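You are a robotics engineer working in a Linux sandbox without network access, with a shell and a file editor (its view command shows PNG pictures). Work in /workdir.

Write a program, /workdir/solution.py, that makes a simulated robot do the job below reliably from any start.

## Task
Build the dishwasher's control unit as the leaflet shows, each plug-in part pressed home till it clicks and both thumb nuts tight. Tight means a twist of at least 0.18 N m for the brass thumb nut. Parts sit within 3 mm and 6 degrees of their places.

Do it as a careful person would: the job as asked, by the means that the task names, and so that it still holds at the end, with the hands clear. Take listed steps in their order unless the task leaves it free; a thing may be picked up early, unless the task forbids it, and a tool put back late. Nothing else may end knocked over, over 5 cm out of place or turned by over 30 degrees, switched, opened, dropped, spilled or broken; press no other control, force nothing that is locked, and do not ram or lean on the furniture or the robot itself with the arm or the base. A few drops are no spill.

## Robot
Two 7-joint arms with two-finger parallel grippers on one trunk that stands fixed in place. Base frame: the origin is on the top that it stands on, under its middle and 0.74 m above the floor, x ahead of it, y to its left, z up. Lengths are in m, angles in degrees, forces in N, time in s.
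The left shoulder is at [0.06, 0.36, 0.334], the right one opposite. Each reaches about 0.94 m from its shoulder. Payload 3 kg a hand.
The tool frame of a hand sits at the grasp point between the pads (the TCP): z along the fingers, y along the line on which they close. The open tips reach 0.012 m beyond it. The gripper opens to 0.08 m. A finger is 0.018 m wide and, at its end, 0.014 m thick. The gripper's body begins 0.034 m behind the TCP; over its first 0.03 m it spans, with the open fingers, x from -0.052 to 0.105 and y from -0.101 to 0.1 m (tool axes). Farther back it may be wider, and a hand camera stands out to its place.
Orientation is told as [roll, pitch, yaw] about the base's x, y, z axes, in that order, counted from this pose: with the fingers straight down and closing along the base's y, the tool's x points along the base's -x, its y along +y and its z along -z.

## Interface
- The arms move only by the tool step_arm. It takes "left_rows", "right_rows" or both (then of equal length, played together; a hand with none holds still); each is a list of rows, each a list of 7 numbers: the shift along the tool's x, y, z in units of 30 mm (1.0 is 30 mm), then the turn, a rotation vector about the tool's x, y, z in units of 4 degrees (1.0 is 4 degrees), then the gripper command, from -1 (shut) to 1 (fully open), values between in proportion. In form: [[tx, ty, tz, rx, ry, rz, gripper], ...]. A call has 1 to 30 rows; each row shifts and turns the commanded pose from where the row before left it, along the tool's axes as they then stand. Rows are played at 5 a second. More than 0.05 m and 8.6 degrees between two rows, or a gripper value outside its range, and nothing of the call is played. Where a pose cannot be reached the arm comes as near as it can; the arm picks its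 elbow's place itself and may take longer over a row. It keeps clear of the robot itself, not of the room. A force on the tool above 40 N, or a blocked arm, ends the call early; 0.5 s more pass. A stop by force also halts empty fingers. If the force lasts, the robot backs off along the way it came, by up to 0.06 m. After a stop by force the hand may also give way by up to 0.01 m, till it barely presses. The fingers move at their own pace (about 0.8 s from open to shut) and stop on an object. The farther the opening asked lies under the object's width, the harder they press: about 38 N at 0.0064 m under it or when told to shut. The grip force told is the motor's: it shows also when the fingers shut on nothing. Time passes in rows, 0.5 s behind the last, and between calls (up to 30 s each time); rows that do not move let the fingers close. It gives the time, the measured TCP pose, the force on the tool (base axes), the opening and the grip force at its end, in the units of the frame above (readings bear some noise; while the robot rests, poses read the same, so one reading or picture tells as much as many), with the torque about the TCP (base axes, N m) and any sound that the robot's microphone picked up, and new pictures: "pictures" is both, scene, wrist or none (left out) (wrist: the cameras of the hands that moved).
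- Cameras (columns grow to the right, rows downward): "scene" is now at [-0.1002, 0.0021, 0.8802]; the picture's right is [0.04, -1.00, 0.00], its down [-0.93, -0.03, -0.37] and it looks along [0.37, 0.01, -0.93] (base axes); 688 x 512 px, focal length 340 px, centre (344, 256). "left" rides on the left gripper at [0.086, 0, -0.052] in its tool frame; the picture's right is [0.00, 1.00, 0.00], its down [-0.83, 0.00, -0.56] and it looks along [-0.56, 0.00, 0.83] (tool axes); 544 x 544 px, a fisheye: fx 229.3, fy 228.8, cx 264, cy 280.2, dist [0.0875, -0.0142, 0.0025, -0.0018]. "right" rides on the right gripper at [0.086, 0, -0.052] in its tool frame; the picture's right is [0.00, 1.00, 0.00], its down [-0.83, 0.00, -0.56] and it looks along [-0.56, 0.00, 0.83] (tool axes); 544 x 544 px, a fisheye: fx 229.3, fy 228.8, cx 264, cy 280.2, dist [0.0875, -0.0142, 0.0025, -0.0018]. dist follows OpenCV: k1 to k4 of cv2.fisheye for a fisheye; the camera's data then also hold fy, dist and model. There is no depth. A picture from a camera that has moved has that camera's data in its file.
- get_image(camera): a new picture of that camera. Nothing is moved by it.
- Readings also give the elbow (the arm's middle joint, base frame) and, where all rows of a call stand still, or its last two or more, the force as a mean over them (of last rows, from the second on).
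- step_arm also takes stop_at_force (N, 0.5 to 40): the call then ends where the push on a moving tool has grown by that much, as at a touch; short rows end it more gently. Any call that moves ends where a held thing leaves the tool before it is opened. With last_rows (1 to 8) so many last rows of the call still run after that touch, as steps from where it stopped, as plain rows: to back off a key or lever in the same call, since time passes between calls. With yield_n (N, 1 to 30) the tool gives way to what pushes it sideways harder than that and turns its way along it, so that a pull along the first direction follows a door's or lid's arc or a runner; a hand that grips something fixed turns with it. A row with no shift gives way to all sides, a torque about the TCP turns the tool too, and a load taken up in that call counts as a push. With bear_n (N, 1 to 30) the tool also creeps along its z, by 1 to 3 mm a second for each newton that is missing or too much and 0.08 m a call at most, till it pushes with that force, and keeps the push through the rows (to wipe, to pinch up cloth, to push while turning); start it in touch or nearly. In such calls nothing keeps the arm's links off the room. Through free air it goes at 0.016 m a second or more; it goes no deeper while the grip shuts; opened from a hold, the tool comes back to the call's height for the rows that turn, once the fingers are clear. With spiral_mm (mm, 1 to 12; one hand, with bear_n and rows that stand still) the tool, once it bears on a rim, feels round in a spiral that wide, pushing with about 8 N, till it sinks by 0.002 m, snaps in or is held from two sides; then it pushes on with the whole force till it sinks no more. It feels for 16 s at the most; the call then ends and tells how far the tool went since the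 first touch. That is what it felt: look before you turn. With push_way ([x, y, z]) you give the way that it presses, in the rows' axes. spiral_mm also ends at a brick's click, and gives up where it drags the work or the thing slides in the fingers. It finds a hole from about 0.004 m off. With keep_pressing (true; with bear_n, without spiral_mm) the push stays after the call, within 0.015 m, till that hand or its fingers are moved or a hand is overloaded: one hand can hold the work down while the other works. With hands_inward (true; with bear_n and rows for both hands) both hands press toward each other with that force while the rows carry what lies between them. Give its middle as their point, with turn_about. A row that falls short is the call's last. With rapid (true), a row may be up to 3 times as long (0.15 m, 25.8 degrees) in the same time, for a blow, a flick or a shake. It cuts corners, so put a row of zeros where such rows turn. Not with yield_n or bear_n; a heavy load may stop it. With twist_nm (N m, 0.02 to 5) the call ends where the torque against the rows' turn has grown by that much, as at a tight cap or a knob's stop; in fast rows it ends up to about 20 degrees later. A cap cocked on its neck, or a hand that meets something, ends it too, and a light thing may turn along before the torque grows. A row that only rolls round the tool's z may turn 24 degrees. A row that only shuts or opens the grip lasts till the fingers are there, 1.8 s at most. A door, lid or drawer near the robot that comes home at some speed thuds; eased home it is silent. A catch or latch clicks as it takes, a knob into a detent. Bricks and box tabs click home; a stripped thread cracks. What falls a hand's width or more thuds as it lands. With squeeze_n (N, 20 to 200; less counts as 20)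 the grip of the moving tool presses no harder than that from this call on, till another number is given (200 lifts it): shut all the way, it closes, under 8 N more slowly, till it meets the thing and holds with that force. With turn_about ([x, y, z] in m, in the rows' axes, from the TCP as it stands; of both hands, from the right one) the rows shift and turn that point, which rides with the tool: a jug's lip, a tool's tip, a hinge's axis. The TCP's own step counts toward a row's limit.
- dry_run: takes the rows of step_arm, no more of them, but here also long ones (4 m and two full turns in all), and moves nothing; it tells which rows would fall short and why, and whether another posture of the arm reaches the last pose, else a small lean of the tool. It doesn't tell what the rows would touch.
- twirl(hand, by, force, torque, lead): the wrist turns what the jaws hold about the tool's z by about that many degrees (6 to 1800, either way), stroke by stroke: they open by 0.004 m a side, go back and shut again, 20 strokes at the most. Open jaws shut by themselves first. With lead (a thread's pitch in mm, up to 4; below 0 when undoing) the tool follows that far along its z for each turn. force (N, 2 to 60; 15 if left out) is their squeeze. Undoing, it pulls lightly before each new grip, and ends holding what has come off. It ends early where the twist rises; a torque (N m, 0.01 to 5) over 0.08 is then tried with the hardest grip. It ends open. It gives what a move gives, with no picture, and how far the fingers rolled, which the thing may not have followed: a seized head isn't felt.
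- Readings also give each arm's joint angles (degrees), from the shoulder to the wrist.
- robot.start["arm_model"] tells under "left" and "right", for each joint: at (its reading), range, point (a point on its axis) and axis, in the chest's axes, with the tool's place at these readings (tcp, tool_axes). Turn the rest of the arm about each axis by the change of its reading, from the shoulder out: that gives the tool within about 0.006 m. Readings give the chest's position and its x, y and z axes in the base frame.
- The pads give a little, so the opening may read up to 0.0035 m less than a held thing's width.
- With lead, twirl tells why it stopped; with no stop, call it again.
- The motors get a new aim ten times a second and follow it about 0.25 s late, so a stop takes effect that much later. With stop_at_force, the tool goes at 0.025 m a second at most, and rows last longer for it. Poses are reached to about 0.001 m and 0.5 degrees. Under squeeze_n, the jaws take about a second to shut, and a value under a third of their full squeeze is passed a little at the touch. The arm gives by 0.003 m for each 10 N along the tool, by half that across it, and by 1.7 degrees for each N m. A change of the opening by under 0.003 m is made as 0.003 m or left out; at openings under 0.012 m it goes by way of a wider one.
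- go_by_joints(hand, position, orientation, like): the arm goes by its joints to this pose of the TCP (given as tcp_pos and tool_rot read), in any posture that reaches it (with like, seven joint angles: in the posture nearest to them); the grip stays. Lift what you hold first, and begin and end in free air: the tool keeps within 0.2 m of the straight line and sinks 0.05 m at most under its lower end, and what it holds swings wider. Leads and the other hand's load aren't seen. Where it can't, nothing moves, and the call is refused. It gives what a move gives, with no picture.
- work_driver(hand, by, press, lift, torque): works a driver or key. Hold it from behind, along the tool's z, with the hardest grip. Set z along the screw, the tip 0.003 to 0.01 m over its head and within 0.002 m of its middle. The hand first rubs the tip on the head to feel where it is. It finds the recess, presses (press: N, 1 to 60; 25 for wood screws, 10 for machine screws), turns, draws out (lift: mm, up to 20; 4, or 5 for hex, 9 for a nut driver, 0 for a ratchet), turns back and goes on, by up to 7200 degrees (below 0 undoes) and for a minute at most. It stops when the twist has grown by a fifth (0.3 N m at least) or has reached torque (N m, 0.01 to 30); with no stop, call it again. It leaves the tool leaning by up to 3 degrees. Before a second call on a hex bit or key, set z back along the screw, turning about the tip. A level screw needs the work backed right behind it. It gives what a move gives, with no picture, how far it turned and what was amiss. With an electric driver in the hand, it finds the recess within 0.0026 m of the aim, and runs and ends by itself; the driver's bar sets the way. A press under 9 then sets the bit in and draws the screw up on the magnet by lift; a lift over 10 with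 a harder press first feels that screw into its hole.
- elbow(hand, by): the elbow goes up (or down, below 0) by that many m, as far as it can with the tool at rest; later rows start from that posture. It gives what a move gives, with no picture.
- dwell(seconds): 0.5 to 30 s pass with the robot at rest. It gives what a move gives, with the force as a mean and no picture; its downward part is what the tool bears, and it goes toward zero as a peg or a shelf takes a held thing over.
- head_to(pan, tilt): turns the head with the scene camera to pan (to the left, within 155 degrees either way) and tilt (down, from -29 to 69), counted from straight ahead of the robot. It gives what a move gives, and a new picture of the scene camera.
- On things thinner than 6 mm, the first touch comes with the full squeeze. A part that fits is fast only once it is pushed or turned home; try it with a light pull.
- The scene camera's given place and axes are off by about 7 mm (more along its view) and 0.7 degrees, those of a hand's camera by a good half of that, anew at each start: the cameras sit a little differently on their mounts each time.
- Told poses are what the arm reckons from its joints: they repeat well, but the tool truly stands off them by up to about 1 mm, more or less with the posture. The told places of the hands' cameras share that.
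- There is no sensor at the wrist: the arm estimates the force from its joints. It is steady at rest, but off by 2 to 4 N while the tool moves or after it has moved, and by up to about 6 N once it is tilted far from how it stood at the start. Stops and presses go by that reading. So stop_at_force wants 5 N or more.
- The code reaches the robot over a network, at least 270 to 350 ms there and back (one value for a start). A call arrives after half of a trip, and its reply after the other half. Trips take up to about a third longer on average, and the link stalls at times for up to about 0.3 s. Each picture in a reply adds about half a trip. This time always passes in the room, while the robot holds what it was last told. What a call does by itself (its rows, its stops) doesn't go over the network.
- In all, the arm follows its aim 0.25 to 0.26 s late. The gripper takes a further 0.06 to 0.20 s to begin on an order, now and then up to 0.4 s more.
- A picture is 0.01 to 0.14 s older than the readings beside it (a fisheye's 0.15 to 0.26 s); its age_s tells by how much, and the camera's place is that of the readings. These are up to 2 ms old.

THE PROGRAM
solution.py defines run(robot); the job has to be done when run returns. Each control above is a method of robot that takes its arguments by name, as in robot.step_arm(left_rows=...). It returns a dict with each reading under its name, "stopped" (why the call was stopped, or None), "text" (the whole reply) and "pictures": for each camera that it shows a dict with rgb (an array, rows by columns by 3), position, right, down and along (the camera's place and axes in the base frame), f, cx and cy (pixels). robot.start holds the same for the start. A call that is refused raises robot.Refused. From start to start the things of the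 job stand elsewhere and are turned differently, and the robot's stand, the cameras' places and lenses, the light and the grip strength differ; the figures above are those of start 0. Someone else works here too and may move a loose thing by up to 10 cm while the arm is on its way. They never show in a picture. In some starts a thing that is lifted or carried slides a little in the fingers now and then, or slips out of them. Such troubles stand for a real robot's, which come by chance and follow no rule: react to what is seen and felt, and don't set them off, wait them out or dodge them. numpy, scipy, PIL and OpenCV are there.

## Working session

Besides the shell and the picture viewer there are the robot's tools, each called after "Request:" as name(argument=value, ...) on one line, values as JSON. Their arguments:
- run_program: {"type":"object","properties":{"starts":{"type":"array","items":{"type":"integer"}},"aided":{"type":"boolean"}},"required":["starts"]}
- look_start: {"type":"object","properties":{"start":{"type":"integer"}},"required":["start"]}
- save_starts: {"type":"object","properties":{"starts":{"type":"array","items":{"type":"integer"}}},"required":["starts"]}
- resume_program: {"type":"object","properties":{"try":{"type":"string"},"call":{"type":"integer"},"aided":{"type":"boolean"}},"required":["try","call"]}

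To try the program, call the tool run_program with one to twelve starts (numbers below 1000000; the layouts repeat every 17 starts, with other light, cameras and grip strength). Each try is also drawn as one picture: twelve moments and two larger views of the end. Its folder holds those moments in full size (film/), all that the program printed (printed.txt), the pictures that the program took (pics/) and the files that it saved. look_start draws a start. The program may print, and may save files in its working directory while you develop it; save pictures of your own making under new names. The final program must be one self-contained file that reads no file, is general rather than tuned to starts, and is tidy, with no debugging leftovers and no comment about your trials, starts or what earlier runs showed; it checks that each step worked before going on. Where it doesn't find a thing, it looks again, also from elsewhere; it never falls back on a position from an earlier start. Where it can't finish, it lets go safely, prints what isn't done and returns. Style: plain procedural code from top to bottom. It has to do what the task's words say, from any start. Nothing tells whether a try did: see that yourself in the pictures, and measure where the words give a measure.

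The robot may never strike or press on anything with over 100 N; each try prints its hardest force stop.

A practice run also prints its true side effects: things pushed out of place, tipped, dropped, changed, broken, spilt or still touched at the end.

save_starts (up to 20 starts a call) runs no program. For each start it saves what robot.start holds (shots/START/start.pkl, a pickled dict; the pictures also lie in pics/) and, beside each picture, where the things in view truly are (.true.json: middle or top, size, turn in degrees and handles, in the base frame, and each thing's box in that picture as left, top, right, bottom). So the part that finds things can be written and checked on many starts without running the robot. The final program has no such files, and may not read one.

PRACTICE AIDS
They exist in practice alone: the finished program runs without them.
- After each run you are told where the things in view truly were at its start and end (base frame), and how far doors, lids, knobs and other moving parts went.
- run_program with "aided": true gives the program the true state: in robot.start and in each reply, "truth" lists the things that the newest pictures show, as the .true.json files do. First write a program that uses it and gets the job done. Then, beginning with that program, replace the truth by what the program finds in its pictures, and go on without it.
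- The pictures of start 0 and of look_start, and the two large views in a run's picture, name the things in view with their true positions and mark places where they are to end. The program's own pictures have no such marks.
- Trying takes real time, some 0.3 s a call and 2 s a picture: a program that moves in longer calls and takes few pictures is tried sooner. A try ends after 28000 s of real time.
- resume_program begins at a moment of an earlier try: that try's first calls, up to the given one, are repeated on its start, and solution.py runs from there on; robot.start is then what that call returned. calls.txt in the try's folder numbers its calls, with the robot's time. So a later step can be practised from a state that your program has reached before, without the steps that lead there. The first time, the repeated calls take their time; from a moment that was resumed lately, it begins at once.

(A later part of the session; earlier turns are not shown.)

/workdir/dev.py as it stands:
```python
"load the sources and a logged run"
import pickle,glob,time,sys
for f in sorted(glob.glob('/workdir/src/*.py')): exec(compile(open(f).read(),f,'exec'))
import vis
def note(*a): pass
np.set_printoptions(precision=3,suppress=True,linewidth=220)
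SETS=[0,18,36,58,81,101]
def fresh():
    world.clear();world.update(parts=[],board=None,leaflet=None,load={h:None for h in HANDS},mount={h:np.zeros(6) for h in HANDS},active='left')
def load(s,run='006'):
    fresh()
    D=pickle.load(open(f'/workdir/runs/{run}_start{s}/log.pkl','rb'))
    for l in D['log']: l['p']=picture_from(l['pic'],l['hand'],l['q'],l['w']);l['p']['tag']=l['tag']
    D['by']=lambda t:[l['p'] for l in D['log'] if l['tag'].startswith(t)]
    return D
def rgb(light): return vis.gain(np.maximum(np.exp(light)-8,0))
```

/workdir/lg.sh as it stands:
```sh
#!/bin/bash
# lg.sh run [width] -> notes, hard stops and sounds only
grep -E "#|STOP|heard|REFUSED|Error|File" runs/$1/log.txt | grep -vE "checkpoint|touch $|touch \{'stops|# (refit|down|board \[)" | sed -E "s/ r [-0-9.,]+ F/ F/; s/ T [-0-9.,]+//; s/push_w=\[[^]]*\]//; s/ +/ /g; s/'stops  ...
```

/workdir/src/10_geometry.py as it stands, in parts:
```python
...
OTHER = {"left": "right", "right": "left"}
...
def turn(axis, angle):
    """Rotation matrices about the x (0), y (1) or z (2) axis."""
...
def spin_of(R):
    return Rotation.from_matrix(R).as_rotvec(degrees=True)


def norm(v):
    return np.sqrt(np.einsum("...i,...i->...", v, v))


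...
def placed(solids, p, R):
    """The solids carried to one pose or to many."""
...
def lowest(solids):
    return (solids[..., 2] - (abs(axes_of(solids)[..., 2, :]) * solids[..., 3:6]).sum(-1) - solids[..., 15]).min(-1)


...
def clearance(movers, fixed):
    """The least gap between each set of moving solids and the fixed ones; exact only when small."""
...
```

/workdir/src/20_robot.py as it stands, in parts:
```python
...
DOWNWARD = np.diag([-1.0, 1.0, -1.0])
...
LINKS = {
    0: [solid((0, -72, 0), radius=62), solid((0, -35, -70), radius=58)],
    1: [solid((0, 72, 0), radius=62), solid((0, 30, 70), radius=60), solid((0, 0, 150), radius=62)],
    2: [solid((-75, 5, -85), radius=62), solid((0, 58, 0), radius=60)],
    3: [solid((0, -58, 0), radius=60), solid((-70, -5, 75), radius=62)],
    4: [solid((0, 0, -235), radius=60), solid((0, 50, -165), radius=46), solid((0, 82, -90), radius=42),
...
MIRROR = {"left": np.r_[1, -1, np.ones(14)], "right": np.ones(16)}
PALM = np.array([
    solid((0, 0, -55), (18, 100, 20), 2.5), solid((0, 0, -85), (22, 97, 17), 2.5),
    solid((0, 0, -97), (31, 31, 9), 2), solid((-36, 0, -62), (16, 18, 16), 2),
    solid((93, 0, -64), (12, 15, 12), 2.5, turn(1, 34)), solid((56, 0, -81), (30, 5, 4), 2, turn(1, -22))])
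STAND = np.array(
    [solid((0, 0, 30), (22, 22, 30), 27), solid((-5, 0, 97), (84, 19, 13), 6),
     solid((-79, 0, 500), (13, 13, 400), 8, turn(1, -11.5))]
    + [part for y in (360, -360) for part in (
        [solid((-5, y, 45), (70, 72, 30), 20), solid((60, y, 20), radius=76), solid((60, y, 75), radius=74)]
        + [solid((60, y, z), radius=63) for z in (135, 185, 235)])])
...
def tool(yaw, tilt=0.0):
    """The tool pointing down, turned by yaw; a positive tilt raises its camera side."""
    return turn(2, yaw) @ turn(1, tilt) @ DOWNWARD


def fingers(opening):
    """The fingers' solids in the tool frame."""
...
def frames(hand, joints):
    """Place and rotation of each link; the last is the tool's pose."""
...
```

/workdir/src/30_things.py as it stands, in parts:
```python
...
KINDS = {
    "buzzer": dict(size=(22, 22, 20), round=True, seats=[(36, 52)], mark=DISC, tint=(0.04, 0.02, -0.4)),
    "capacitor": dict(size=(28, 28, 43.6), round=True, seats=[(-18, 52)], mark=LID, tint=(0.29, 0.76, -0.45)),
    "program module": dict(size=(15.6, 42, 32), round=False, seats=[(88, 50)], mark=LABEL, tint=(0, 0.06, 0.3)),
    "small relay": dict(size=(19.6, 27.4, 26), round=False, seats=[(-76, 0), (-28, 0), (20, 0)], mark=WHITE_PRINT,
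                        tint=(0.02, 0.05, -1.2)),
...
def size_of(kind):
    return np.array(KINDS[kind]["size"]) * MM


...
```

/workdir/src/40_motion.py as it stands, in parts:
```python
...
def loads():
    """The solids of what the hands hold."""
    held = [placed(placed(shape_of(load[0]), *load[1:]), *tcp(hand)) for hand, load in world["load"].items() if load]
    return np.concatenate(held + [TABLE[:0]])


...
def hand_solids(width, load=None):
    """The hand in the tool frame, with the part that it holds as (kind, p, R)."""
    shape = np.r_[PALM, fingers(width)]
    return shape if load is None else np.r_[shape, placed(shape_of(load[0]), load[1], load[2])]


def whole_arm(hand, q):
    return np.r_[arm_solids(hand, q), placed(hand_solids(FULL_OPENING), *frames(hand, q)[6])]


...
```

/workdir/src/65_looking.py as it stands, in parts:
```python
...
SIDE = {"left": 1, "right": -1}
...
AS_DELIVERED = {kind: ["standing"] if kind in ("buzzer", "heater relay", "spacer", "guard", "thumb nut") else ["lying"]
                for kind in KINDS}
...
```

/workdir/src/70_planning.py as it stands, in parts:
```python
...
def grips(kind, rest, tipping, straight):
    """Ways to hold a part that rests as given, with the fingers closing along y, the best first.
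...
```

```bash
cd /workdir && cat > t9.py <<'E'
exec(open('dev.py').read())
import json
S=[json.loads(l) for f in sys.argv[1:] for l in open(f'runs/{f}/swings.txt')]
def gaps(h,q,qo,w):
    P=frames(h,q)
    own=[i for i in range(3,len(STAND)) if STAND[i,1]*SIDE[h]>0];oth=[i for i in range(3,len(STAND)) if STAND[i,1]*SIDE[h]<0]
    fore=np.concatenate([placed(LINKS[i]*MIRROR[h],*P[i]) for i in (4,5,6)],-2);hand=placed(hand_solids(w),*P[6])
    up=np.concatenate([placed(LINKS[i]*MIRROR[h],*P[i]) for i in (0,1)],-2)
    if q.ndim==1: fore,hand,up=fore[None],hand[None],up[None]
    c=lambda a,b:clearance(a,b).min()*1000
    return [c(fore,STAND[own]),c(hand,STAND[own]),min(c(f[None],u) for f,u in zip(fore,up)),c(np.concatenate([fore,hand],1),STAND[:3]),c(np.concatenate([fore,hand],1),np.r_[STAND[oth],whole_arm(OTHER[h],np.array(qo))])]
print(len(S),sum(not s[2] for s in S))
rows=[]
for n,h,ok,q0,q1,qe,qo,w in S:
    q0,q1=np.array(q0),np.array(q1);g=gaps(h,np.linspace(q0,q1,20),qo,w);rows.append((ok,g))
    if not ok or abs(np.array(qe)-q1).max()>3: print(n,h[0],ok,q0.round().astype(int),q1.round().astype(int),np.round(g).astype(int),np.round(gaps(h,q1,qo,w)).astype(int),'' if not ok else (np.array(qe)-q1).round().astype(int))
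G=np.array([g for ok,g in rows if ok]);print(np.sort(G,0)[:8].round().T)
E
python3 t9.py 011_start0 011_start17 | cut -c1-170 | head -70; grep -h goal runs/011_start*/log.txt | grep False | head -20
```

```text
355 76
16 l 1 [ 93  31 -24 128   4  -7  19] [-61 -58  67 170  58  82 -10] [152  74  62  96  75] [152  74  62 202 387] [ 3  4 -3  1 -2 -4  2]
17 l 1 [-59 -54  64 170  56  78  -8] [-53 -42  52 151  61  99 -16] [151  73  60 208 396] [267 186 118 257 428] [ 4  3 -3  0 -2 -3  2]
18 l 0 [-50 -40  49 151  59  96 -15] [  21  -76  100  167 -146  -18   87] [ 48  33   0  26 200] [ 48  33   0  48 331] 
19 l 1 [-50 -40  49 151  59  96 -15] [-51 -42  50 149  65  93 -16] [267 186 117 254 428] [289 221 122 254 428] [ 4  3 -3  0 -2 -3  1]
20 l 0 [-48 -39  47 149  63  90 -14] [  21  -76  100  167 -146  -18   87] [ 48  33   0  19 189] [ 48  33   0  48 331] 
22 l 0 [-39 -37  40 155  59  97 -23] [  26  -80   93  168 -148  -20   68] [ 57  37 -10  24 185] [ 57  37 -10  50 314] 
23 l 0 [-39 -37  40 155  59  97 -23] [  21  -76  100  167 -146  -18   87] [ 48  33  -4  26 199] [ 48  33   0  48 331] 
24 l 1 [-39 -37  40 155  59  97 -23] [-41 -39  40 153  65  94 -24] [244 166 108 262 440] [273 201 113 262 448] [ 4  2 -3  0 -1 -2  1]
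25 l 0 [-37 -38  37 153  64  92 -23] [  21  -76  100  167 -146  -18   87] [ 48  33  -2  20 187] [ 48  33   0  48 331] 
28 l 1 [  -9  -18   55  166 -148  -29   87] [ -53   60   63  166 -129    0 -160] [ 35  24   6  31 269] [ 35 104  22  31 269] [ 0  0  1 -1 -3  0  4]
29 l 1 [ -52   60   63  165 -132   -1 -156] [ -49   70   52  161 -138    5 -162] [ 32  98  22  31 268] [ 32  98  44  35 276] [ 1  0  0 -1 -3 -1  4]
33 l 0 [  27    8   30  133 -114   33  -58] [  76   29    4  119 -103   42  -40] [261 363 156  97  22] [289 395 181  97  22] 
35 l 0 [  51   19   18  126 -109   38  -49] [  76   29    4  119 -103   42  -40] [275 392 169  97  22] [289 395 181  97  22] 
37 l 0 [  63   24   12  122 -105   41  -45] [  76   29    4  119 -103   42  -40] [282 393 175  97  22] [289 395 181  97  22] 
39 l 0 [  69   27    9  120 -104   42  -42] [  76   29    4  119 -103   42  -40] [286 394 178  97  22] [289 395 181  97  22] 
41 l 0 [ 77  23   3 121 -98  41 -46] [  76   29    4  119 -103   42  -40] [288 395 177  97  22] [289 395 181  97  22] 
48 l 1 [ 15 -27  45 155 -92  19  41] [  -4  -19   70  165 -139  -28  100] [ 91  34  13  34 179] [ 91  34  13  47 327] [-1 -2  0  1  4 -1 -4]
49 l 1 [  -5  -21   70  165 -136  -29   96] [  -5  -21   70  140 -136  -28   96] [ 90  34  13  30 139] [253 213 140  48 139] [-2 -2  1  0  4 -2 -4]
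50 l 0 [  -8  -23   71  141 -132  -30   92] [ -60   74   94  162  -82  109 -182] [116 114   8  48 136] [116 114   8 176 337] 
52 l 0 [-45  60 132 152 -60  64   4] [ -60   74   94  162  -82  109 -182] [116 114   8  77 146] [116 114   8 176 337] 
54 l 0 [-43  61 137 146 -55  71   2] [ -60   74   94  162  -82  109 -182] [116 114   8  86 162] [116 114   8 176 337] 
56 l 0 [-42  60 141 140 -51  76   0] [ -60   74   94  162  -82  109 -182] [116 114   8  96 155] [116 114   8 176 337] 
58 l 0 [-40  58 144 132 -48  82  -2] [ -60   74   94  162  -82  109 -182] [116 114   8 106 152] [116 114   8 176 337] 
60 l 1 [  22   12   51  143  -18   31 -186] [-13 -55  88 166  78  57  44] [161 138  77  33  89] [161 138  77  33 239] [ 0  4 -1  0 -2 -3  0]
62 l 1 [-12 -30  42 141  37  64  45] [ 33  70  60  70 -60  71  12] [316 291 140 218  37] [383 552 231 270  37] [ 1 -2 -3  0  3 -1 -1]
68 l 1 [ 57  -9 -10 169  -9  72   4] [ 12  -4 -15 159  17  78  10] [118  31  73 136 337] [174  68  98 274 520] [ 3  0 -3  0  0  0  0]
73 l 0 [ 41  39  47 113 -59 140   0] [  0  31  30 131  -3 148  15] [204  93 158  77  40] [204  93 158 228 375] 
75 l 1 [ 39 -10   2 115   1  75   0] [ 58  13  16 134 111  32  36] [308 336 153  86  43] [308 336 153  86  64] [-4  0  4  0  0 -1  0]
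78 l 1 [ -35  -25   39  119  -71   41 -173] [-19 -51  81 163  69  56 -88] [184 158  88  60 238] [184 158  88  60 248] [ 1  4 -1  0 -3 -4  1]
83 l 0 [  10  -13   33  141  -73   24 -176] [  11  -16   62  166 -146  -26 -176] [ 75  35   1  23 167] [ 75  35   1  57 321] 
85 l 0 [  11  -15   47  153 -110    0 -176] [  11  -16   62  166 -146  -26 -176] [ 75  30   1  21 171] [ 75  35   1  57 321] 
87 l 0 [  12  -15   54  160 -128  -13 -175] [  11  -16   62  166 -146  -26 -176] [ 75  31   1  21 239] [ 75  35   1  57 321] 
89 l 0 [  12  -15   57  163 -138  -19 -174] [  11  -16   62  166 -146  -26 -176] [ 75  31   1  26 291] [ 75  35   1  57 321] 
91 l 0 [  12  -30   60  154 -143  -22 -174] [  11  -16   62  166 -146  -26 -176] [ 75  30   1  30 222] [ 75  35   1  57 321] 
93 l 1 [  13  -20   29  134  -72   27 -174] [   1  -70   77  169   73   73 -142] [161 119  62  20 222] [161 119  62  29 251] [ 2  5 -2  0 -3 -5  2]
99 r 1 [-21 -44  76 163 -54  37  -6] [   3  -35   83  160 -141  -25   42] [105  61   6  26 233] [113  61  33  28 275] [ 0 -2 -1  1  3 -1 -4]
104 r 0 [ -35   71  140  133  -40  108 -145] [ -45   75  101  163  -75   79 -142] [125 151   9  47 198] [125 151   9  47 227] 
106 r 0 [ -40   73  121  148  -57   93 -143] [ -45   75  101  163  -75   79 -142] [125 151   9  47 198] [125 151   9  47 227] 
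108 r 0 [ -42   74  111  156  -66   86 -143] [ -45   75  101  163  -75   79 -142] [125 151   9  47 206] [125 151   9  47 227] 
110 r 0 [ -44   74  106  159  -70   82 -143] [ -45   75  101  163  -75   79 -142] [125 151   9  47 215] [125 151   9  47 227] 
112 r 0 [ -46   74  111  161  -65   82 -144] [ -45   75  101  163  -75   79 -142] [125 151   9  47 216] [125 151   9  47 227] 
119 r 1 [  61   57    7   64   -7   59 -136] [-16   5  35 104 -77  15 -36] [386 554 203 258  48] [386 554 203 432 495] [ 5  0 -5  0  1 -1  0]
125 r 1 [ -68  -13   74  164 -146  -23 -172] [-46   0  35 150 -67  31 -83] [ 84  31   5 219 477] [177 258 102 433 611] [-12   0  12   0   0   0   0]
127 r 1 [-24  14  -3 136  11  85   6] [-29   7   2 135  10  92   8] [295 184 150 457 692] [296 184 151 465 692] [ 6  0 -6  0  0  0 -1]
129 r 1 [ -9 -52  86 167  76  54  -3] [ -62  -24   85  134 -151  -28  110] [155 132  71  34 219] [268 225 153 277 386] [ 0 -2 -1  1  5 -1 -5]
130 r 1 [ -62  -27   84  135 -146  -29  104] [ -29  -15  111  149 -149  -29   84] [163 101  97   7 214] [163 101  97   7 214] [ 4 -3 -6  1  6 -1 -7]
131 r 0 [ -24  -18  105  150 -142  -30   77] [ -46   -7   95  164 -122  -28   76] [ 97  73  14   6 221] [ 97  73  14  43 298] 
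136 r 1 [  9 -10   0 115   0  75  21] [-93 -76  83 167  80  78 -58] [164 118  70 218 378] [164 118  70 284 411] [ 0  5 -1  0 -2 -5  1]
139 r 1 [  50   21   36  133  -63   20 -108] [ 16  -5   9 152 -32  82 -22] [211 138 116   9  23] [211 138 116 301 406] [ 5  0 -5  0  0  0  0]
142 r 0 [  3 -26  44 161 -93  22 -67] [ -11  -49   93  161 -144  -28 -114] [ 66  35  31  32 229] [ 66  35  31  43 285] 
144 r 0 [  -4  -37   68  162 -117   -3  -92] [ -11  -49   93  161 -144  -28 -114] [ 66  35  31  31 235] [ 66  35  31  43 285] 
146 r 0 [  -7  -44   80  162 -128  -16 -106] [ -11  -49   93  161 -144  -28 -114] [ 66  35  31  31 285] [ 66  35  31  43 285] 
148 r 0 [  -9  -46   86  162 -135  -22 -112] [ -11  -49   93  161 -144  -28 -114] [ 66  35  31  43 285] [ 66  35  31  43 285] 
150 r 0 [ -10  -48   89  162 -138  -25 -114] [ -11  -49   93  161 -144  -28 -114] [ 66  35  29  43 285] [ 66  35  31  43 285] 
153 r 1 [   0   47   69  139 -152   43  -62] [  16   40   64   99 -103   56  -56] [235 301 143  37  38] [373 547 208 262  75] [ 2 -2 -3  0  2 -2  0]
156 r 0 [  2  17  60 123 -99  27 -19] [ -29  -28   61  167 -142  -16   12] [ 88  45  -5 140  94] [ 88  45  -5 172 412] 
157 r 1 [  2  17  60 123 -99  27 -19] [ -13   -6   60  145 -120    5   -3] [219 255 123 161  94] [219 255 123 161 218] [ 6  1 -6  0 -1  1  1]
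158 r 0 [  -7   -5   54  145 -121    6   -3] [ -29  -28   61  167 -142  -16   12] [ 88  45  -5 140 218] [ 88  45  -5 172 412] 
159 r 1 [  -7   -5   54  145 -121    6   -3] [ -18  -17   58  156 -132   -5    5] [162 153  69 140 218] [162 153  69 140 312] [ 2  1 -3  1  2  1 -3]
160 r 0 [ -16  -16   55  157 -130   -4    2] [ -29  -28   61  167 -142  -16   12] [ 88  45  -5 140 313] [ 88  45  -5 172 412] 
161 r 1 [ -16  -16   55  157 -130   -4    2] [ -23  -22   58  162 -136  -10    7] [126 100  31 140 313] [126 100  31 149 362] [ 1  0 -3  2  7  0 -9]
162 r 0 [ -21  -22   55  164 -129  -10   -2] [ -29  -28   61  167 -142  -16   12] [ 88  45  -5 150 363] [ 88  45  -5 172 412] 
164 r 0 [ -24  -25   57  166 -137  -12    6] [ -29  -28   61  167 -142  -16   12] [ 88  45  -5 158 388] [ 88  45  -5 172 412] 
170 r 1 [  18   13   32  125  -27   58 -146] [  82   56  -12   88    8  -17 -174] [329 352 170 155  36] [361 573 220 155  36] [ 1  0 -3  0 -5  0  6]
172 r 1 [  89   15  -76  151 -148  -29   42] [ 64  20  12 124  -7  37 -82] [156 100  85  95  18] [328 383 172  95  18] [-3  0  3  0 -2  0  1]
174 r 1 [  43  -10    2  115    0   75 -110] [101 -92  30 159  15  82  32] [243 173  99  22 156] [243 173  99 107 401] [ 26  12 -10   0 -22  -2  24]
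175 r 1 [127 -79  20 159  -7  80  56] [  72  -44   44  125  -77    6 -110] [252 173  99  30 316] [330 468 170  64 316] [ 8  5 -3 -1 -7  7  2]
176 r 0 [  80  -39   40  124  -84   12 -107] [  83  -48   72  166 -145  -25 -138] [ 83  36  -2  64 317] [ 83  36  -2 119 413] 
178 r 0 [  82  -43   55  146 -114   -6 -123] [  83  -48   72  166 -145  -25 -138] [ 83  36  -2 119 404] [ 83  36  -2 119 413] 
   # goal left False [ 0.162 -0.164  0.116] 33,29,34,128,60,47,40 0.9 True
   # goal left False [ 0.299 -0.231  0.125] 94,31,-24,127,1,-7,22 0.6 True
   # goal left True [0.111 0.126 0.118] 21,-71,104,158,-141,-26,70 10.4 False
   # goal left False [-0.076 -0.155  0.107] 69,30,29,119,19,53,-132 2.3 False
   # goal left False [ 0.233 -0.246  0.114] 76,29,4,119,-103,42,-40 2.0 False
   # goal left True [0.303 0.234 0.125] -60,74,94,162,-82,109,-182 3.3 False
   # goal left True [-0.099  0.183  0.109] 2,63,75,165,142,-11,-66 5.9 False
   # goal left False [ 0.179 -0.095  0.138] 23,11,50,143,-17,31,-186 0.6 True
   # goal left False [ 0.329 -0.338  0.106] 33,70,60,70,-60,71,12 1.6 True
   # goal left False [ 0.024 -0.175  0.154] -1,-73,100,125,49,54,66 2.4 False
   # goal left False [ 0.111 -0.11   0.154] 8,20,73,141,-32,38,-72 1.3 True
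   # goal left False [ 0.067 -0.186  0.142] 52,21,37,128,-20,38,-46 1.5 True
   # goal left True [0.314 0.268 0.115] -7,-11,25,167,22,43,12 2.5 False
   # goal left False [ 0.098 -0.089  0.15 ] 42,52,66,109,-55,114,2 1.5 True
   # goal left False [ 0.183 -0.187  0.169] 58,13,16,134,111,32,36 2.2 True
   # goal left False [-0.122 -0.197  0.133] 5,-69,104,122,74,49,-166 3.0 False
   # goal left True [0.072 0.173 0.125] 11,-16,62,166,-146,-26,-176 10.7 False
   # goal left False [ 0.06  -0.119  0.15 ] 9,37,79,138,-53,48,24 2.7 True
   # goal right False [-0.096  0.174  0.163] 12,-62,107,133,6,24,-92 2.4 False
   # goal right True [-0.107 -0.137  0.126] 108,14,27,142,-17,82,-2 0.9 False
```

```bash
cd /workdir && cat >> t9.py <<'E'
print('---- unexplained')
seen=set();lost=0
for (n,h,ok,q0,q1,qe,qo,w),(ok,g) in zip(S,rows):
    q0,q1=np.array(q0),np.array(q1);e=gaps(h,q1,qo,w)
    risky=e[2]<20 or e[4]<35 or q1[5]<-24 or g[2]<5
    lost+=ok and risky
    if not ok and not risky: print(n,h[0],q0.round().astype(int),q1.round().astype(int),np.round(g).astype(int),np.round(e).astype(int))
print('accepted though risky',lost)
D=np.array([abs(np.array(s[5])-s[4]).max() for s in S if s[2]]);print(np.percentile(D,[50,75,90,95,99,100]))
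E_=[norm(frames(s[1],s[5])[2][0]-frames(s[1],s[4])[2][0])*1000 for s in S if s[2]];print('elbow miss',np.percentile(E_,[50,75,90,95,99,100]))
for s,e in zip([s for s in S if s[2]],E_):
    if e>25: print(s[0],s[1],np.round(s[3]).astype(int),np.round(s[4]).astype(int),np.round(np.array(s[5])-s[4]).astype(int),round(e))
E
python3 t9.py 011_start0 011_start17 | sed -n '/unexpl/,$p' | cut -c1-170
```

```text
---- unexplained
73 l [ 41  39  47 113 -59 140   0] [  0  31  30 131  -3 148  15] [204  93 158  77  40] [204  93 158 228 375]
accepted though risky 69
[ 1.7    3.315  5.108  6.206  9.674 25.664]
elbow miss [  2.971   6.747  15.959  22.36   33.583 166.443]
16 left [ 93  31 -24 128   4  -7  19] [-61 -58  67 170  58  82 -10] [ 3  4 -3  1 -2 -4  2] 26
78 left [ -35  -25   39  119  -71   41 -173] [-19 -51  81 163  69  56 -88] [ 1  4 -1  0 -3 -4  1] 25
93 left [  13  -20   29  134  -72   27 -174] [   1  -70   77  169   73   73 -142] [ 2  5 -2  0 -3 -5  2] 31
136 right [  9 -10   0 115   0  75  21] [-93 -76  83 167  80  78 -58] [ 0  5 -1  0 -2 -5  1] 30
174 right [  43  -10    2  115    0   75 -110] [101 -92  30 159  15  82  32] [ 26  12 -10   0 -22  -2  24] 166
175 right [127 -79  20 159  -7  80  56] [  72  -44   44  125  -77    6 -110] [ 8  5 -3 -1 -7  7  2] 37
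5 left [-16 -21   0 141   0  60 -16] [  11  -53   68  170   52   89 -194] [ 3  5 -4  1 -3 -4  3] 33
23 left [-38 -56  70 169  64  60  44] [ -43  -45   84  167   71   48 -182] [ 1  5 -2  0 -4 -5  2] 29
96 right [  61  -66  -68  150  -44  109 -152] [  42  -62   60  168   47  100 -194] [ 3  5 -4  1 -2 -4  3] 33
97 right [  46  -58   56  169   45   96 -191] [  37  -61   73  170   58   96 -198] [ 2  6 -3  1 -3 -5  3] 36
99 right [  47  -57   55  169   44   96 -190] [  45  -65   44  161   34  112 -190] [ 4  3 -4  1 -2 -3  4] 30
102 right [-59 -44  40 142  39  77 -52] [-79 -78  80 170  77  80 -52] [ 1  6 -2  0 -2 -5  1] 33
113 right [ -47  -33   71  158   36   24 -120] [ -32  -56   83  169   76   58 -156] [ 1  5 -2  0 -2 -4  2] 27
```

```bash
cd /workdir && for r in 007_start0 008_start0 010_start26 010_start29; do echo "== $r"; grep -E "first stop|spiral \[|pressed|finger tips|bear_n|# plan.*True" runs/$r/log.txt | sed -E "s/push_w=\[[^]]*\]//; s/ r [-0-9.,]+ F/ F/; s/ T [-0-9.,]+//; s/'stops so far[^}]*//; s/^[0-9]+ [0-9]+s step_ . \([^)]*\)//; s/ +/ /g; s/# plan ([a-z ]+).*/\n\1/; s/p [-0-9.]+,[-0-9.]+,/z /" | cut -c1-130 | tr '\n' '|' | sed 's/||/\n/g' | cut -c1-620 | head -11; done
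```

```text
== 007_start0
 |buzzer | # first stop [ 0.542 -0.122 5.3 ]| {'bear_n': 30.0} p [353.5 68.2 34.4] r [ 0 0 13] F [-6.9 7. 24.3] w 20.7 {'heard': 'snap'}| # pressed [-0.258 0.378 -3. ]| |capacitor | |capacitor | # first stop [-0.455 0.302 5.7 ]| {'bear_n': 30.0} p [356.9 122. 50.9] r [ 0 0 28] F [-10.6 3.5 31.6] w 27.0 {'heard': 'snap'}| # pressed [-0.455 0.102 0.5 ]| |program module | # first stop [0.022 0.493 4.7 ]| {'bear_n': 30.0} p [349.5 17.3 39.4] r [ 0 0 -2] F [-7.7 -6.6 31.1] w 15.3 {'heard': 'snap'}| # pressed [ 0.022 0.793 -0.5 ]|
== 008_start0
 |small relay | # first stop [-0.447 0.778 5.8 ]| {'bear_n': 30.0} p [316.7 183.1 36.8] r [ 0 24 -2] F [ 6.7 -9.6 31.6] w 19.2 {'heard': 'snap'}| # pressed [-0.847 0.878 0. ]| |small relay | # first stop [-0.739 0.68 5.7 ]| {'bear_n': 30.0} p [305.2 140.1 36.8] r [ 0 23 88] F [-3.4 6.7 29.2] w 27.3 {'heard': 'snap'}| # pressed [-0.739 0.28 0.5 ]| |small relay | # first stop [0.03 1.212 5.5 ]| {'bear_n': 30.0} p [302.8 88.6 38.5] r [ 0 0 -92] F [-7.6 5.4 29.7] w 27.3 {'heard': 'snap'}| # pressed [ 0.23 1.012 -0.1 ]| |heater relay | # first stop [-0.485 0.775 5.8 ]| {'bear_n': 30.0} p [300.5 39.7 36.4] r [ 0 0 88] 
== 010_start26
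 |buzzer | # first stop [-0.381 -0.634 4.6 ]| bear_n=14.0 spiral=4 z 38.3 F 1,0,1 w 20.8 STOP: stopped in row 7 (left hand): it sank and bears again, or is held from two sides| # spiral [-0.981 -1.334 1.5 ]| bear_n=14.0 z 38.1 F -2,3,13 w 20.8 | bear_n=22.0 z 36.4 F -4,8,22 w 20.8 {'heard': 'snap'}| # pressed True [-0.881 -1.034 -0.4 ]| |capacitor | # first stop [-0.226 -0.025 5.501]| bear_n=14.0 spiral=4 z 53.0 F 1,2,-1 w 28.1 STOP: stopped in row 7 (left hand): it sank and bears again, or is held from two side| # spiral [-2.426 -1.725 2.601]| bear_n=14.0 z 51.6 F -2,4,12 w 28.1 | bear_n=22.0 z 50.5 F -2,8,22 w 
== 010_start29
 |buzzer | # first stop [-0.661 -0.731 4.8 ]| bear_n=14.0 spiral=4 z 37.2 F 0,0,0 w 20.9 STOP: stopped in row 7 (left hand): it sank and bears again, or is held from two sides| # spiral [-1.261 0.069 0.2 ]| # pressed True [-1.261 0.069 0.2 ]| |capacitor | # first stop [-0.48 0.311 5.199]| bear_n=14.0 spiral=4 z 54.4 F -0,1,1 w 27.7 STOP: stopped in row 7 (right hand): it sank and bears again, or is held from two sid| # spiral [0.22 0.111 3.899]| bear_n=14.0 z 54.2 F -4,-1,12 w 27.7 | bear_n=22.0 z 50.7 F -6,-3,21 w 27.7 {'heard': 'snap'}| # pressed True [0.42 0.511 0.199]| |program module | # first stop [ 0.248 -
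```

```bash
cd /workdir && cat > ins.py <<'E'
"one line per insertion"
import sys,re
for r in sys.argv[1:]:
    print('==',r);out=''
    for l in open(f'/workdir/runs/{r}/log.txt'):
        z=lambda:' '.join('%.1f'%float(x) for x in re.findall(r'-?\d+\.?\d*(?:e-?\d+)?',l[l.index('['):l.index(']')]))
        if '# plan' in l and 'True' in l:
            if '|' in out: print(out)
            out=re.match(r'\s*# plan ([a-z ]+)',l)[1][:7]
        elif '# first stop' in l: out+=' | stop '+z()
        elif '# spiral' in l: out+=' =>'+z()
        elif '# pressed' in l or '# finger tips' in l: out+=' | '+('P ' if 'pressed' in l else 'TIPS ')+('ok ' if 'True' in l else 'NO ')+z()
        elif '# twirl' in l: out+=' t'+l.split()[2]+':'+z().split()[-1]
        elif 'bear_n=' in l:
            out+=' %s%d@%s'%('S' if 'spiral' in l else 'b',float(re.search(r'bear_n=([\d.]+)',l)[1]),re.search(r' p \S+,\S+,(\S+)',l)[1])+('*' if 'snap' in l else '')
    if '|' in out: print(out)
E
python3 ins.py 010_start26 010_start29 010_start24 010_start20 010_start18| cut -c1-210
```

```text
== 010_start26
buzzer  | stop -0.4 -0.6 4.6 S14@38.3 =>-1.0 -1.3 1.5 b14@38.1 b22@36.4* | P ok -0.9 -1.0 -0.4
capacit | stop -0.2 -0.0 5.5 S14@53.0 =>-2.4 -1.7 2.6 b14@51.6 b22@50.5* | P ok -1.6 -2.0 0.1
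program | stop 0.8 -1.0 5.0 S14@42.2 =>0.6 -1.2 2.9 b14@39.0* | P ok 0.5 -1.4 -0.3
small r | stop -0.5 -0.2 7.5 S14@39.7 =>-2.5 0.2 2.3 b14@39.5 b22@37.4* | P ok -2.7 0.5 -0.0
small r | stop -0.3 -0.0 5.8 S14@49.0 =>-0.8 0.5 3.9 b14@48.9 b22@48.2 b30@45.2* | P ok -0.6 2.2 0.1
small r | stop 0.6 -0.2 5.7 S14@41.4 =>0.3 -0.6 4.6 b14@40.5 b22@37.2* | P ok 0.2 -0.8 0.4
heater  | stop -0.5 0.3 5.4 S14@39.4 =>-1.4 0.9 3.5 b14@39.2 b22@37.7 b30@35.6 | P NO -1.7 3.1 -0.3 b14@58.3 b22@58.2 b30@55.3* | TIPS ok 2.1 -2.8 13.3
yellow  | stop -0.3 -0.3 5.4 S14@38.0 =>-0.2 -1.3 3.5 b14@38.0 b22@34.5* | P ok -0.2 -1.1 0.0
red fus | stop -0.8 -0.2 5.8 S14@38.8 =>-0.5 -0.8 3.8 b14@38.8 b22@38.3 b30@34.3* | P ok -0.5 -0.4 -0.7
blue ju | stop 0.5 -0.3 5.2 S14@36.9* =>0.7 -1.0 0.2 | P ok 0.7 -1.0 0.2
white j | stop -0.0 -0.2 4.9 S14@36.8* =>-1.1 -1.0 0.4 | P ok -1.1 -1.0 0.4
spacer  | stop 0.3 0.1 51.0 S14@60.3 =>0.3 -2.3 -0.3
spacer  | stop -1.0 0.4 27.9 S14@60.8 =>-1.9 0.4 0.3
guard  | stop 0.0 0.6 -0.1
thumb n | stop 0.1 0.2 16.4 S14@88.6 =>-1.4 0.6 6.0 t1.5:4.5 t3.0:2.3 t4.5:0.7 t6.0:-0.4 t6.1:-0.3
thumb n | stop -0.1 1.1 15.4 S14@88.7 =>0.4 1.0 6.5 t1.5:4.6 t3.0:3.5 t4.5:2.0 t6.0:0.2 t6.7:-0.2
== 010_start29
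buzzer  | stop -0.7 -0.7 4.8 S14@37.2* =>-1.3 0.1 0.2 | P ok -1.3 0.1 0.2
capacit | stop -0.5 0.3 5.2 S14@54.4 =>0.2 0.1 3.9 b14@54.2 b22@50.7* | P ok 0.4 0.5 0.2
program | stop 0.2 -0.2 5.4 S14@44.3 =>0.1 -1.3 4.3 b14@44.0 b22@39.9* | P ok 0.1 -0.9 -0.1
small r | stop -0.5 -0.0 5.4 S14@41.3 =>-0.4 -0.9 4.0 b14@41.0 b22@40.5 b30@37.1* | P ok -0.2 -1.0 -0.2
small r | stop -0.1 -0.1 5.6 S14@40.7 =>-1.2 -0.1 4.2 b14@40.6 b22@37.3* | P ok -1.2 -0.1 0.8
small r | stop -0.3 -0.6 5.6 S14@40.8 =>-1.3 -0.8 3.8 b14@40.3 b22@37.2* | P ok -1.0 -0.9 0.2
heater  | stop -0.8 -0.1 5.7 S14@40.2 =>-1.9 -0.4 3.9 b14@40.1 b22@36.5* | P ok -1.8 -0.5 0.2
yellow  | stop -0.6 0.1 7.7 S14@38.3 =>-0.3 -0.6 3.7 b14@38.3 b22@34.5* | P ok -0.3 -0.1 -0.1
red fus | stop -0.2 -0.3 5.4 S14@39.6 =>-0.1 -1.6 3.1 b14@37.9 b22@36.4* | P ok -0.2 -1.4 -0.1
blue ju | stop -0.0 -0.3 1.4 b14@37.3 b22@36.3* | P ok -0.1 -0.4 0.2
white j | stop 0.2 0.4 1.4 b14@37.0* | P ok 0.0 0.2 0.2
spacer  | stop -0.3 -0.4 13.4 S14@60.6 =>1.1 -3.7 -0.1
spacer  | stop -0.4 -0.1 70.0 S14@60.4 =>-1.4 1.7 0.0
guard  | stop 0.6 0.5 18.1 S14@85.5 =>-0.6 0.6 -0.5
thumb n | stop 0.4 -0.3 16.7 S14@88.3 =>-0.1 -2.8 6.2 t1.5:5.8 t3.0:2.0 t4.5:1.8 t6.0:0.6 t6.1:-0.6
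thumb n | stop -0.3 -0.2 6.8 t1.5:5.2 t3.0:3.5 t4.5:1.9 t6.0:0.1 t6.7:0.4
== 010_start24
buzzer  | stop 0.3 0.5 5.0 S14@38.3 =>-1.5 -0.0 1.4 b14@38.0 b22@36.9* | P ok -1.3 0.1 -0.0
capacit | stop 0.9 -0.5 21.9 b14@71.2 b22@68.5* | P ok -0.4 -0.7 16.9
== 010_start20
buzzer  | stop 0.2 -0.4 5.8 S14@37.1* =>-1.5 -0.0 -0.2 | P ok -1.5 -0.0 -0.2
capacit | stop -0.5 0.1 5.6 S14@54.4 =>2.3 1.1 3.5 b14@54.2 b22@51.8* | P ok 2.1 0.8 0.9
== 010_start18
buzzer  | stop 1.5 0.3 5.5 S14@39.8 =>3.0 2.1 2.2 b14@39.5 b22@38.6* | P ok 2.6 1.8 1.0
```

```bash
cd /workdir && for r in 010_start18 010_start20 010_start24 010_start26 010_start29 008_start0 007_start0; do grep -H -B7 -A1 "left the tool" runs/$r/log.txt | sed -E "s/push_w=\[[^]]*\]//; s/ T [-0-9.,]+//; s/'stops so far[^}]*//; s/runs.010_start//; s/.log.txt//; s/ +/ /g" | cut -c1-150; done; cat runs/010_start26/printed.txt | head; ls runs/010_start26/
```

```text
24-143 301s step_ l (10, 0.1) stop_a=7.0 p 272.4,-217.2,39.4 r 0.0,0.1,-45.1 F 0,1,0 w 44.1 
24-144 302s step_ l (1, -1.0) p 272.4,-217.3,39.6 r 0.0,0.1,-45.1 F -0,0,1 w 26.5 
24-145 pic 47 left
24-146 305s step_ l (6, -1.0) p 271.4,-216.7,104.7 r 0.0,0.1,-45.1 F 1,-0,-2 w 26.5 
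24-147 308s go_by l p 226.5,39.9,116.7 r 0.2,0.2,-2.2 F -0,-1,0 w 26.5 
24-148 pic 48 left
24- # board [-0.775 -0.582 -0.421]
24:149 311s step_ l (23, -1.0) p 226.1,39.7,116.6 r -0.1,0.2,60.0 F 1,-1,1 w 0.0 STOP: stopped in row 11 (left hand): the held thing left the tool; th
24-150 316s step_ l (5, -1.0) stop_a=7.0 p 226.8,37.9,73.5 r -0.1,0.2,59.9 F -0,-1,2 w 0.0 STOP: stopped in row 5 touch 
26-133 284s step_ l (1, 0.45) p 537.0,389.3,82.2 r -0.3,-32.0,-65.7 F 0,-1,-1 w 58.1 
26-134 pic 39 left
26- # refit [ 0.3 -1.05 0. ] 1.51
26-135 286s step_ l (2, 0.45) stop_a=7.0 p 537.1,389.3,56.3 r -0.3,-32.0,-65.8 F 1,-1,0 w 58.1 
26-136 289s step_ l (10, 0.45) stop_a=7.0 p 537.8,388.5,17.5 r -0.3,-32.0,-65.8 F 1,-1,-1 w 58.1 
26-137 291s step_ l (1, -1.0) p 537.8,388.5,17.7 r -0.3,-32.0,-65.7 F 1,-1,-1 w 41.6 
26-138 pic 40 left
26:139 293s step_ l (6, -1.0) p 536.8,389.3,59.6 r -0.1,-31.8,-65.8 F 1,-2,-2 w 9.6 STOP: stopped in row 4 (left hand): the held thing left the tool; 
26- # lost [0.54 0.383 0.05 ]
--
26-812 1678s step_ r (10, -0.16) stop_a=7.0 p 254.0,355.3,48.9 r 0.1,-11.8,120.0 F 1,1,3 w 33.3 
26-813 1679s step_ r (1, -1.0) p 254.3,355.1,48.1 r 0.1,-11.8,120.0 F 1,0,3 w 17.2 
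26-814 pic 184 right
26-815 1682s step_ r (6, -1.0) p 254.5,353.4,114.0 r 0.1,-11.8,120.0 F 0,-1,2 w 17.2 
26-816 1684s go_by r p 428.2,168.2,242.7 r -5.8,7.6,95.1 F -0,1,3 w 16.8 
26-817 1686s go_by r p 315.2,300.1,113.2 r -0.1,-12.1,120.0 F 2,-1,3 w 16.8 
26-818 pic 185 right
26:819 1688s step_ r (21, -1.0) p 314.6,300.1,113.1 r -0.1,-11.9,136.8 F 1,1,2 w 0.0 STOP: stopped in row 3 (right hand): the held thing left the tool
26-820 1691s step_ r (3, -1.0) stop_a=7.0 p 315.4,300.2,65.9 r -0.1,-11.9,136.8 F 1,-0,4 w 0.0 STOP: stopped in row 3 touch 
t 2234.2 cpu 166
calls.txt
cp
film
film.png
log.txt
pics
printed.txt
shots
solution.py
```

```bash
cd /workdir && grep -n -B9 -A8 "blocked" runs/010_start20/log.txt | sed -E "s/push_w=\[[^]]*\]//; s/ T [-0-9.,]+//; s/ +/ /g" | cut -c1-260; python3 - <<'E'
exec(open('dev.py').read())
for t in (0,-29,-32,-35,-45,45,55,60,70): print(t,[round(-lowest(placed(s,np.zeros(3),tool(0,t)))*1000,1) for s in (PALM,fingers(.04))])
for k in KINDS:
    if AS_DELIVERED[k]==['lying']:
        rest=turn(1,-90)
        for tip in (90,-90):
            rest=turn(1,-tip);c,p,R=grips(k,rest,tip,False);half=abs(rest)@size_of(k)/2
            if len(c): print(k,tip,c[:2].round(2),(p[0]*1000+[0,0,half[2]*1000]).round(1),spin_of(R[0]@DOWNWARD).round(),round((lowest(placed(hand_solids(.03),p[0],R[0]))+half[2])*1000,1))
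E
```

```text
0 [np.float64(-32.5), np.float64(12.3)]
-29 [np.float64(4.6), np.float64(15.1)]
-32 [np.float64(9.9), np.float64(15.1)]
-35 [np.float64(15.6), np.float64(15.2)]
-45 [np.float64(37.1), np.float64(15.0)]
45 [np.float64(6.2), np.float64(15.0)]
55 [np.float64(18.2), np.float64(14.4)]
60 [np.float64(24.0), np.float64(13.9)]
70 [np.float64(35.1), np.float64(12.7)]
capacitor 90 [0.02 0.02] [ 0.  0. 22.] [  0. -35.   0.] 6.4
capacitor -90 [0.08 0.11] [ 0.  0. 21.] [ 0. 55.  0.] 2.8
program module 90 [1.01 1.14] [-7.5  0.  16.8] [  0. -32.   0.] 1.7
program module -90 [2.1  2.13] [ 1.5  0.  19.8] [ 0. 55.  0.] 1.6
small relay 90 [0.84 1.  ] [-7.5  0.  17.8] [  0. -35.   0.] 2.2
small relay -90 [1.34 1.42] [ 4.5  0.  19.8] [ 0. 55.  0.] 1.6
yellow fuse 90 [1.96 1.98] [-7.5  0.  17.3] [  0. -35.   0.] 1.7
red fuse 90 [1.96 1.98] [-7.5  0.  17.3] [  0. -35.   0.] 1.7
blue jumper 90 [1.96 2.03] [-9.   0.  17.4] [  0. -35.   0.] 1.8
blue jumper -90 [2.5  2.59] [ 7.5  0.  20.4] [ 0. 55.  0.] 2.2
white jumper 90 [1.96 2.03] [-9.   0.  17.4] [  0. -35.   0.] 1.8
white jumper -90 [2.5  2.59] [ 7.5  0.  20.4] [ 0. 55.  0.] 2.2
```

```bash
cd /workdir && grep -n -B9 -A6 -E "STOP.*(40|force on the tool|above)" runs/010_start20/log.txt | sed -E "s/push_w=\[[^]]*\]//; s/ T [-0-9.,]+//; s/ +/ /g" | cut -c1-300 | head -50; ./lg.sh 010_start20 | tail -32 | head -14
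```

```text
200- # checkpoint call 159 cpu 60 [('program module', (88, 50))]
201- # plan program module (88, 50) [0.266 0.375 0.008] [-1. -0. -0.] ('right', False, (2.9))
202-160 374s go_by l p 333.4,748.2,398.5 r 0.0,0.2,0.2 F 1,-1,0 w 52.4 
203-161 377s go_by r p 706.0,-275.0,511.8 r -18.8,24.1,130.7 F -0,1,1 w 38.0 
204-162 380s go_by r p 267.7,310.7,80.4 r -0.2,11.8,-89.3 F -0,-0,1 w 38.0 
205-163 382s step_ r (1, 0.2) p 267.0,310.7,80.5 r -0.2,11.8,-89.3 F 1,-1,1 w 47.8 
206-164 pic 48 right
207- # refit [-1.05 0.6 0. ] 2.09
208-165 386s step_ r (2, 0.2) stop_a=7.0 p 266.3,337.2,54.4 r -0.2,11.8,-89.3 F -0,-2,2 w 47.8 
209:166 390s step_ r (14, 0.2) stop_a=7.0 p 265.3,374.0,14.7 r -0.1,11.8,-89.3 F -1,0,3 w 47.8 STOP: stopped in row 14 (right hand): the force on the tool passed its limit at 40 N (the readings are from after the stop); the commanded pose is now the measured one {'stops so far': '1, the hardest at 4
210-167 391s step_ r (1, -1.0) p 265.7,373.7,14.7 r 0.0,11.8,-89.3 F -0,1,2 w 31.3 {'stops so far': '1, the hardest at 40 N'}
211-168 pic 49 right
212-169 394s step_ r (8, -1.0) p 267.3,311.3,79.9 r 0.0,11.7,-89.3 F 1,0,0 w 31.3 {'stops so far': '1, the hardest at 40 N'}
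213-170 396s go_by r p 279.1,314.2,69.8 r 0.5,9.5,-119.8 F 0,0,0 w 31.3 {'stops so far': '1, the hardest at 40 N'}
214-171 397s go_by r p 290.1,325.0,79.9 r 0.0,12.2,-149.7 F -0,0,0 w 31.3 {'stops so far': '1, the hardest at 40 N'}
215-172 pic 50 right
216-173 399s step_ r (1, -1.0) p 287.8,324.1,79.8 r -0.3,11.8,-149.7 F 1,0,0 w 31.3 {'stops so far': '1, the hardest at 40 N'}
217-174 402s step_ r (3, -1.0) stop_a=7.0 p 288.2,323.8,24.4 r -0.3,11.8,-149.7 F 0,1,2 w 31.3 {'stops so far': '1, the hardest at 40 N'}
218:175 405s step_ r (11, -1.0) stop_a=5 p 288.8,324.3,14.8 r -0.2,11.7,-149.7 F 2,1,3 w 31.3 STOP: stopped in row 11 touch {'stops so far': '1, the hardest at 40 N'}
219- # down [0.187 0.107 0.1 ]
220-176 407s step_ r (1, 0.05) p 288.8,324.3,14.8 r -0.2,11.7,-149.7 F 2,2,3 w 42.3 {'stops so far': '1, the hardest at 40 N'}
221-177 408s step_ r (3, 0.05) p 288.7,324.3,79.1 r -0.2,11.7,-149.7 F 1,-2,0 w 42.3 {'stops so far': '1, the hardest at 40 N'}
222-178 pic 51 right
223- # refit [0.3 0.75 0. ] 1.96
224- # checkpoint call 178 cpu 65 [('program module', (88, 50))]
78 172s step_ r (7, -1.0) bear_n=14.0 spiral=4 p 333.6,-11.2,37.1 F 1,-0,2 w 20.7 STOP: stopped in row 7 (right hand): it sank and bears again, or is held from two sides; the commanded pose is now the
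 # spiral [-1.47 -0.024 -0.199]
 # pressed True [-1.47 -0.024 -0.199]
 # plan capacitor (-18, 52) [ 0.267 -0.329 0.014] [ 0.6 -0.8 -0. ] ('right', False, (1.5))
 # plan capacitor (-18, 52) [ 0.289 -0.3 0.022] [-0. -0. 1.] ('left', True, (0.6))
 # first stop [-0.465 0.147 5.6 ]
126 284s step_ l (7, -1.0) bear_n=14.0 spiral=4 p 336.9,42.8,54.4 F 1,-2,1 w 26.9 STOP: stopped in row 7 (left hand): it sank and bears again, or is held from two sides; the commanded pose is now the 
 # spiral [2.335 1.147 3.5 ]
128 288s step_ l (7, -1.0) bear_n=22.0 p 336.7,42.5,51.8 F -3,5,21 w 26.9 {'heard': 'snap'}
 # pressed True [2.135 0.847 0.9 ]
 # plan program module (88, 50) [0.27 0.431 0.008] [-0.9 -0.4 -0. ] ('left', False, (4.8))
 # plan program module (88, 50) [0.266 0.375 0.008] [-1. -0. -0.] ('right', False, (2.9))
166 390s step_ r (14, 0.2) stop_a=7.0 p 265.3,374.0,14.7 F -1,0,3 w 47.8 STOP: stopped in row 14 (right hand): the force on the tool passed its limit at 40 N (the readings are from after the stop); th
 # plan program module (88, 50) [0.29 0.326 0.008] [-0.5 0.9 -0. ] ('left', False, (10.0))
```

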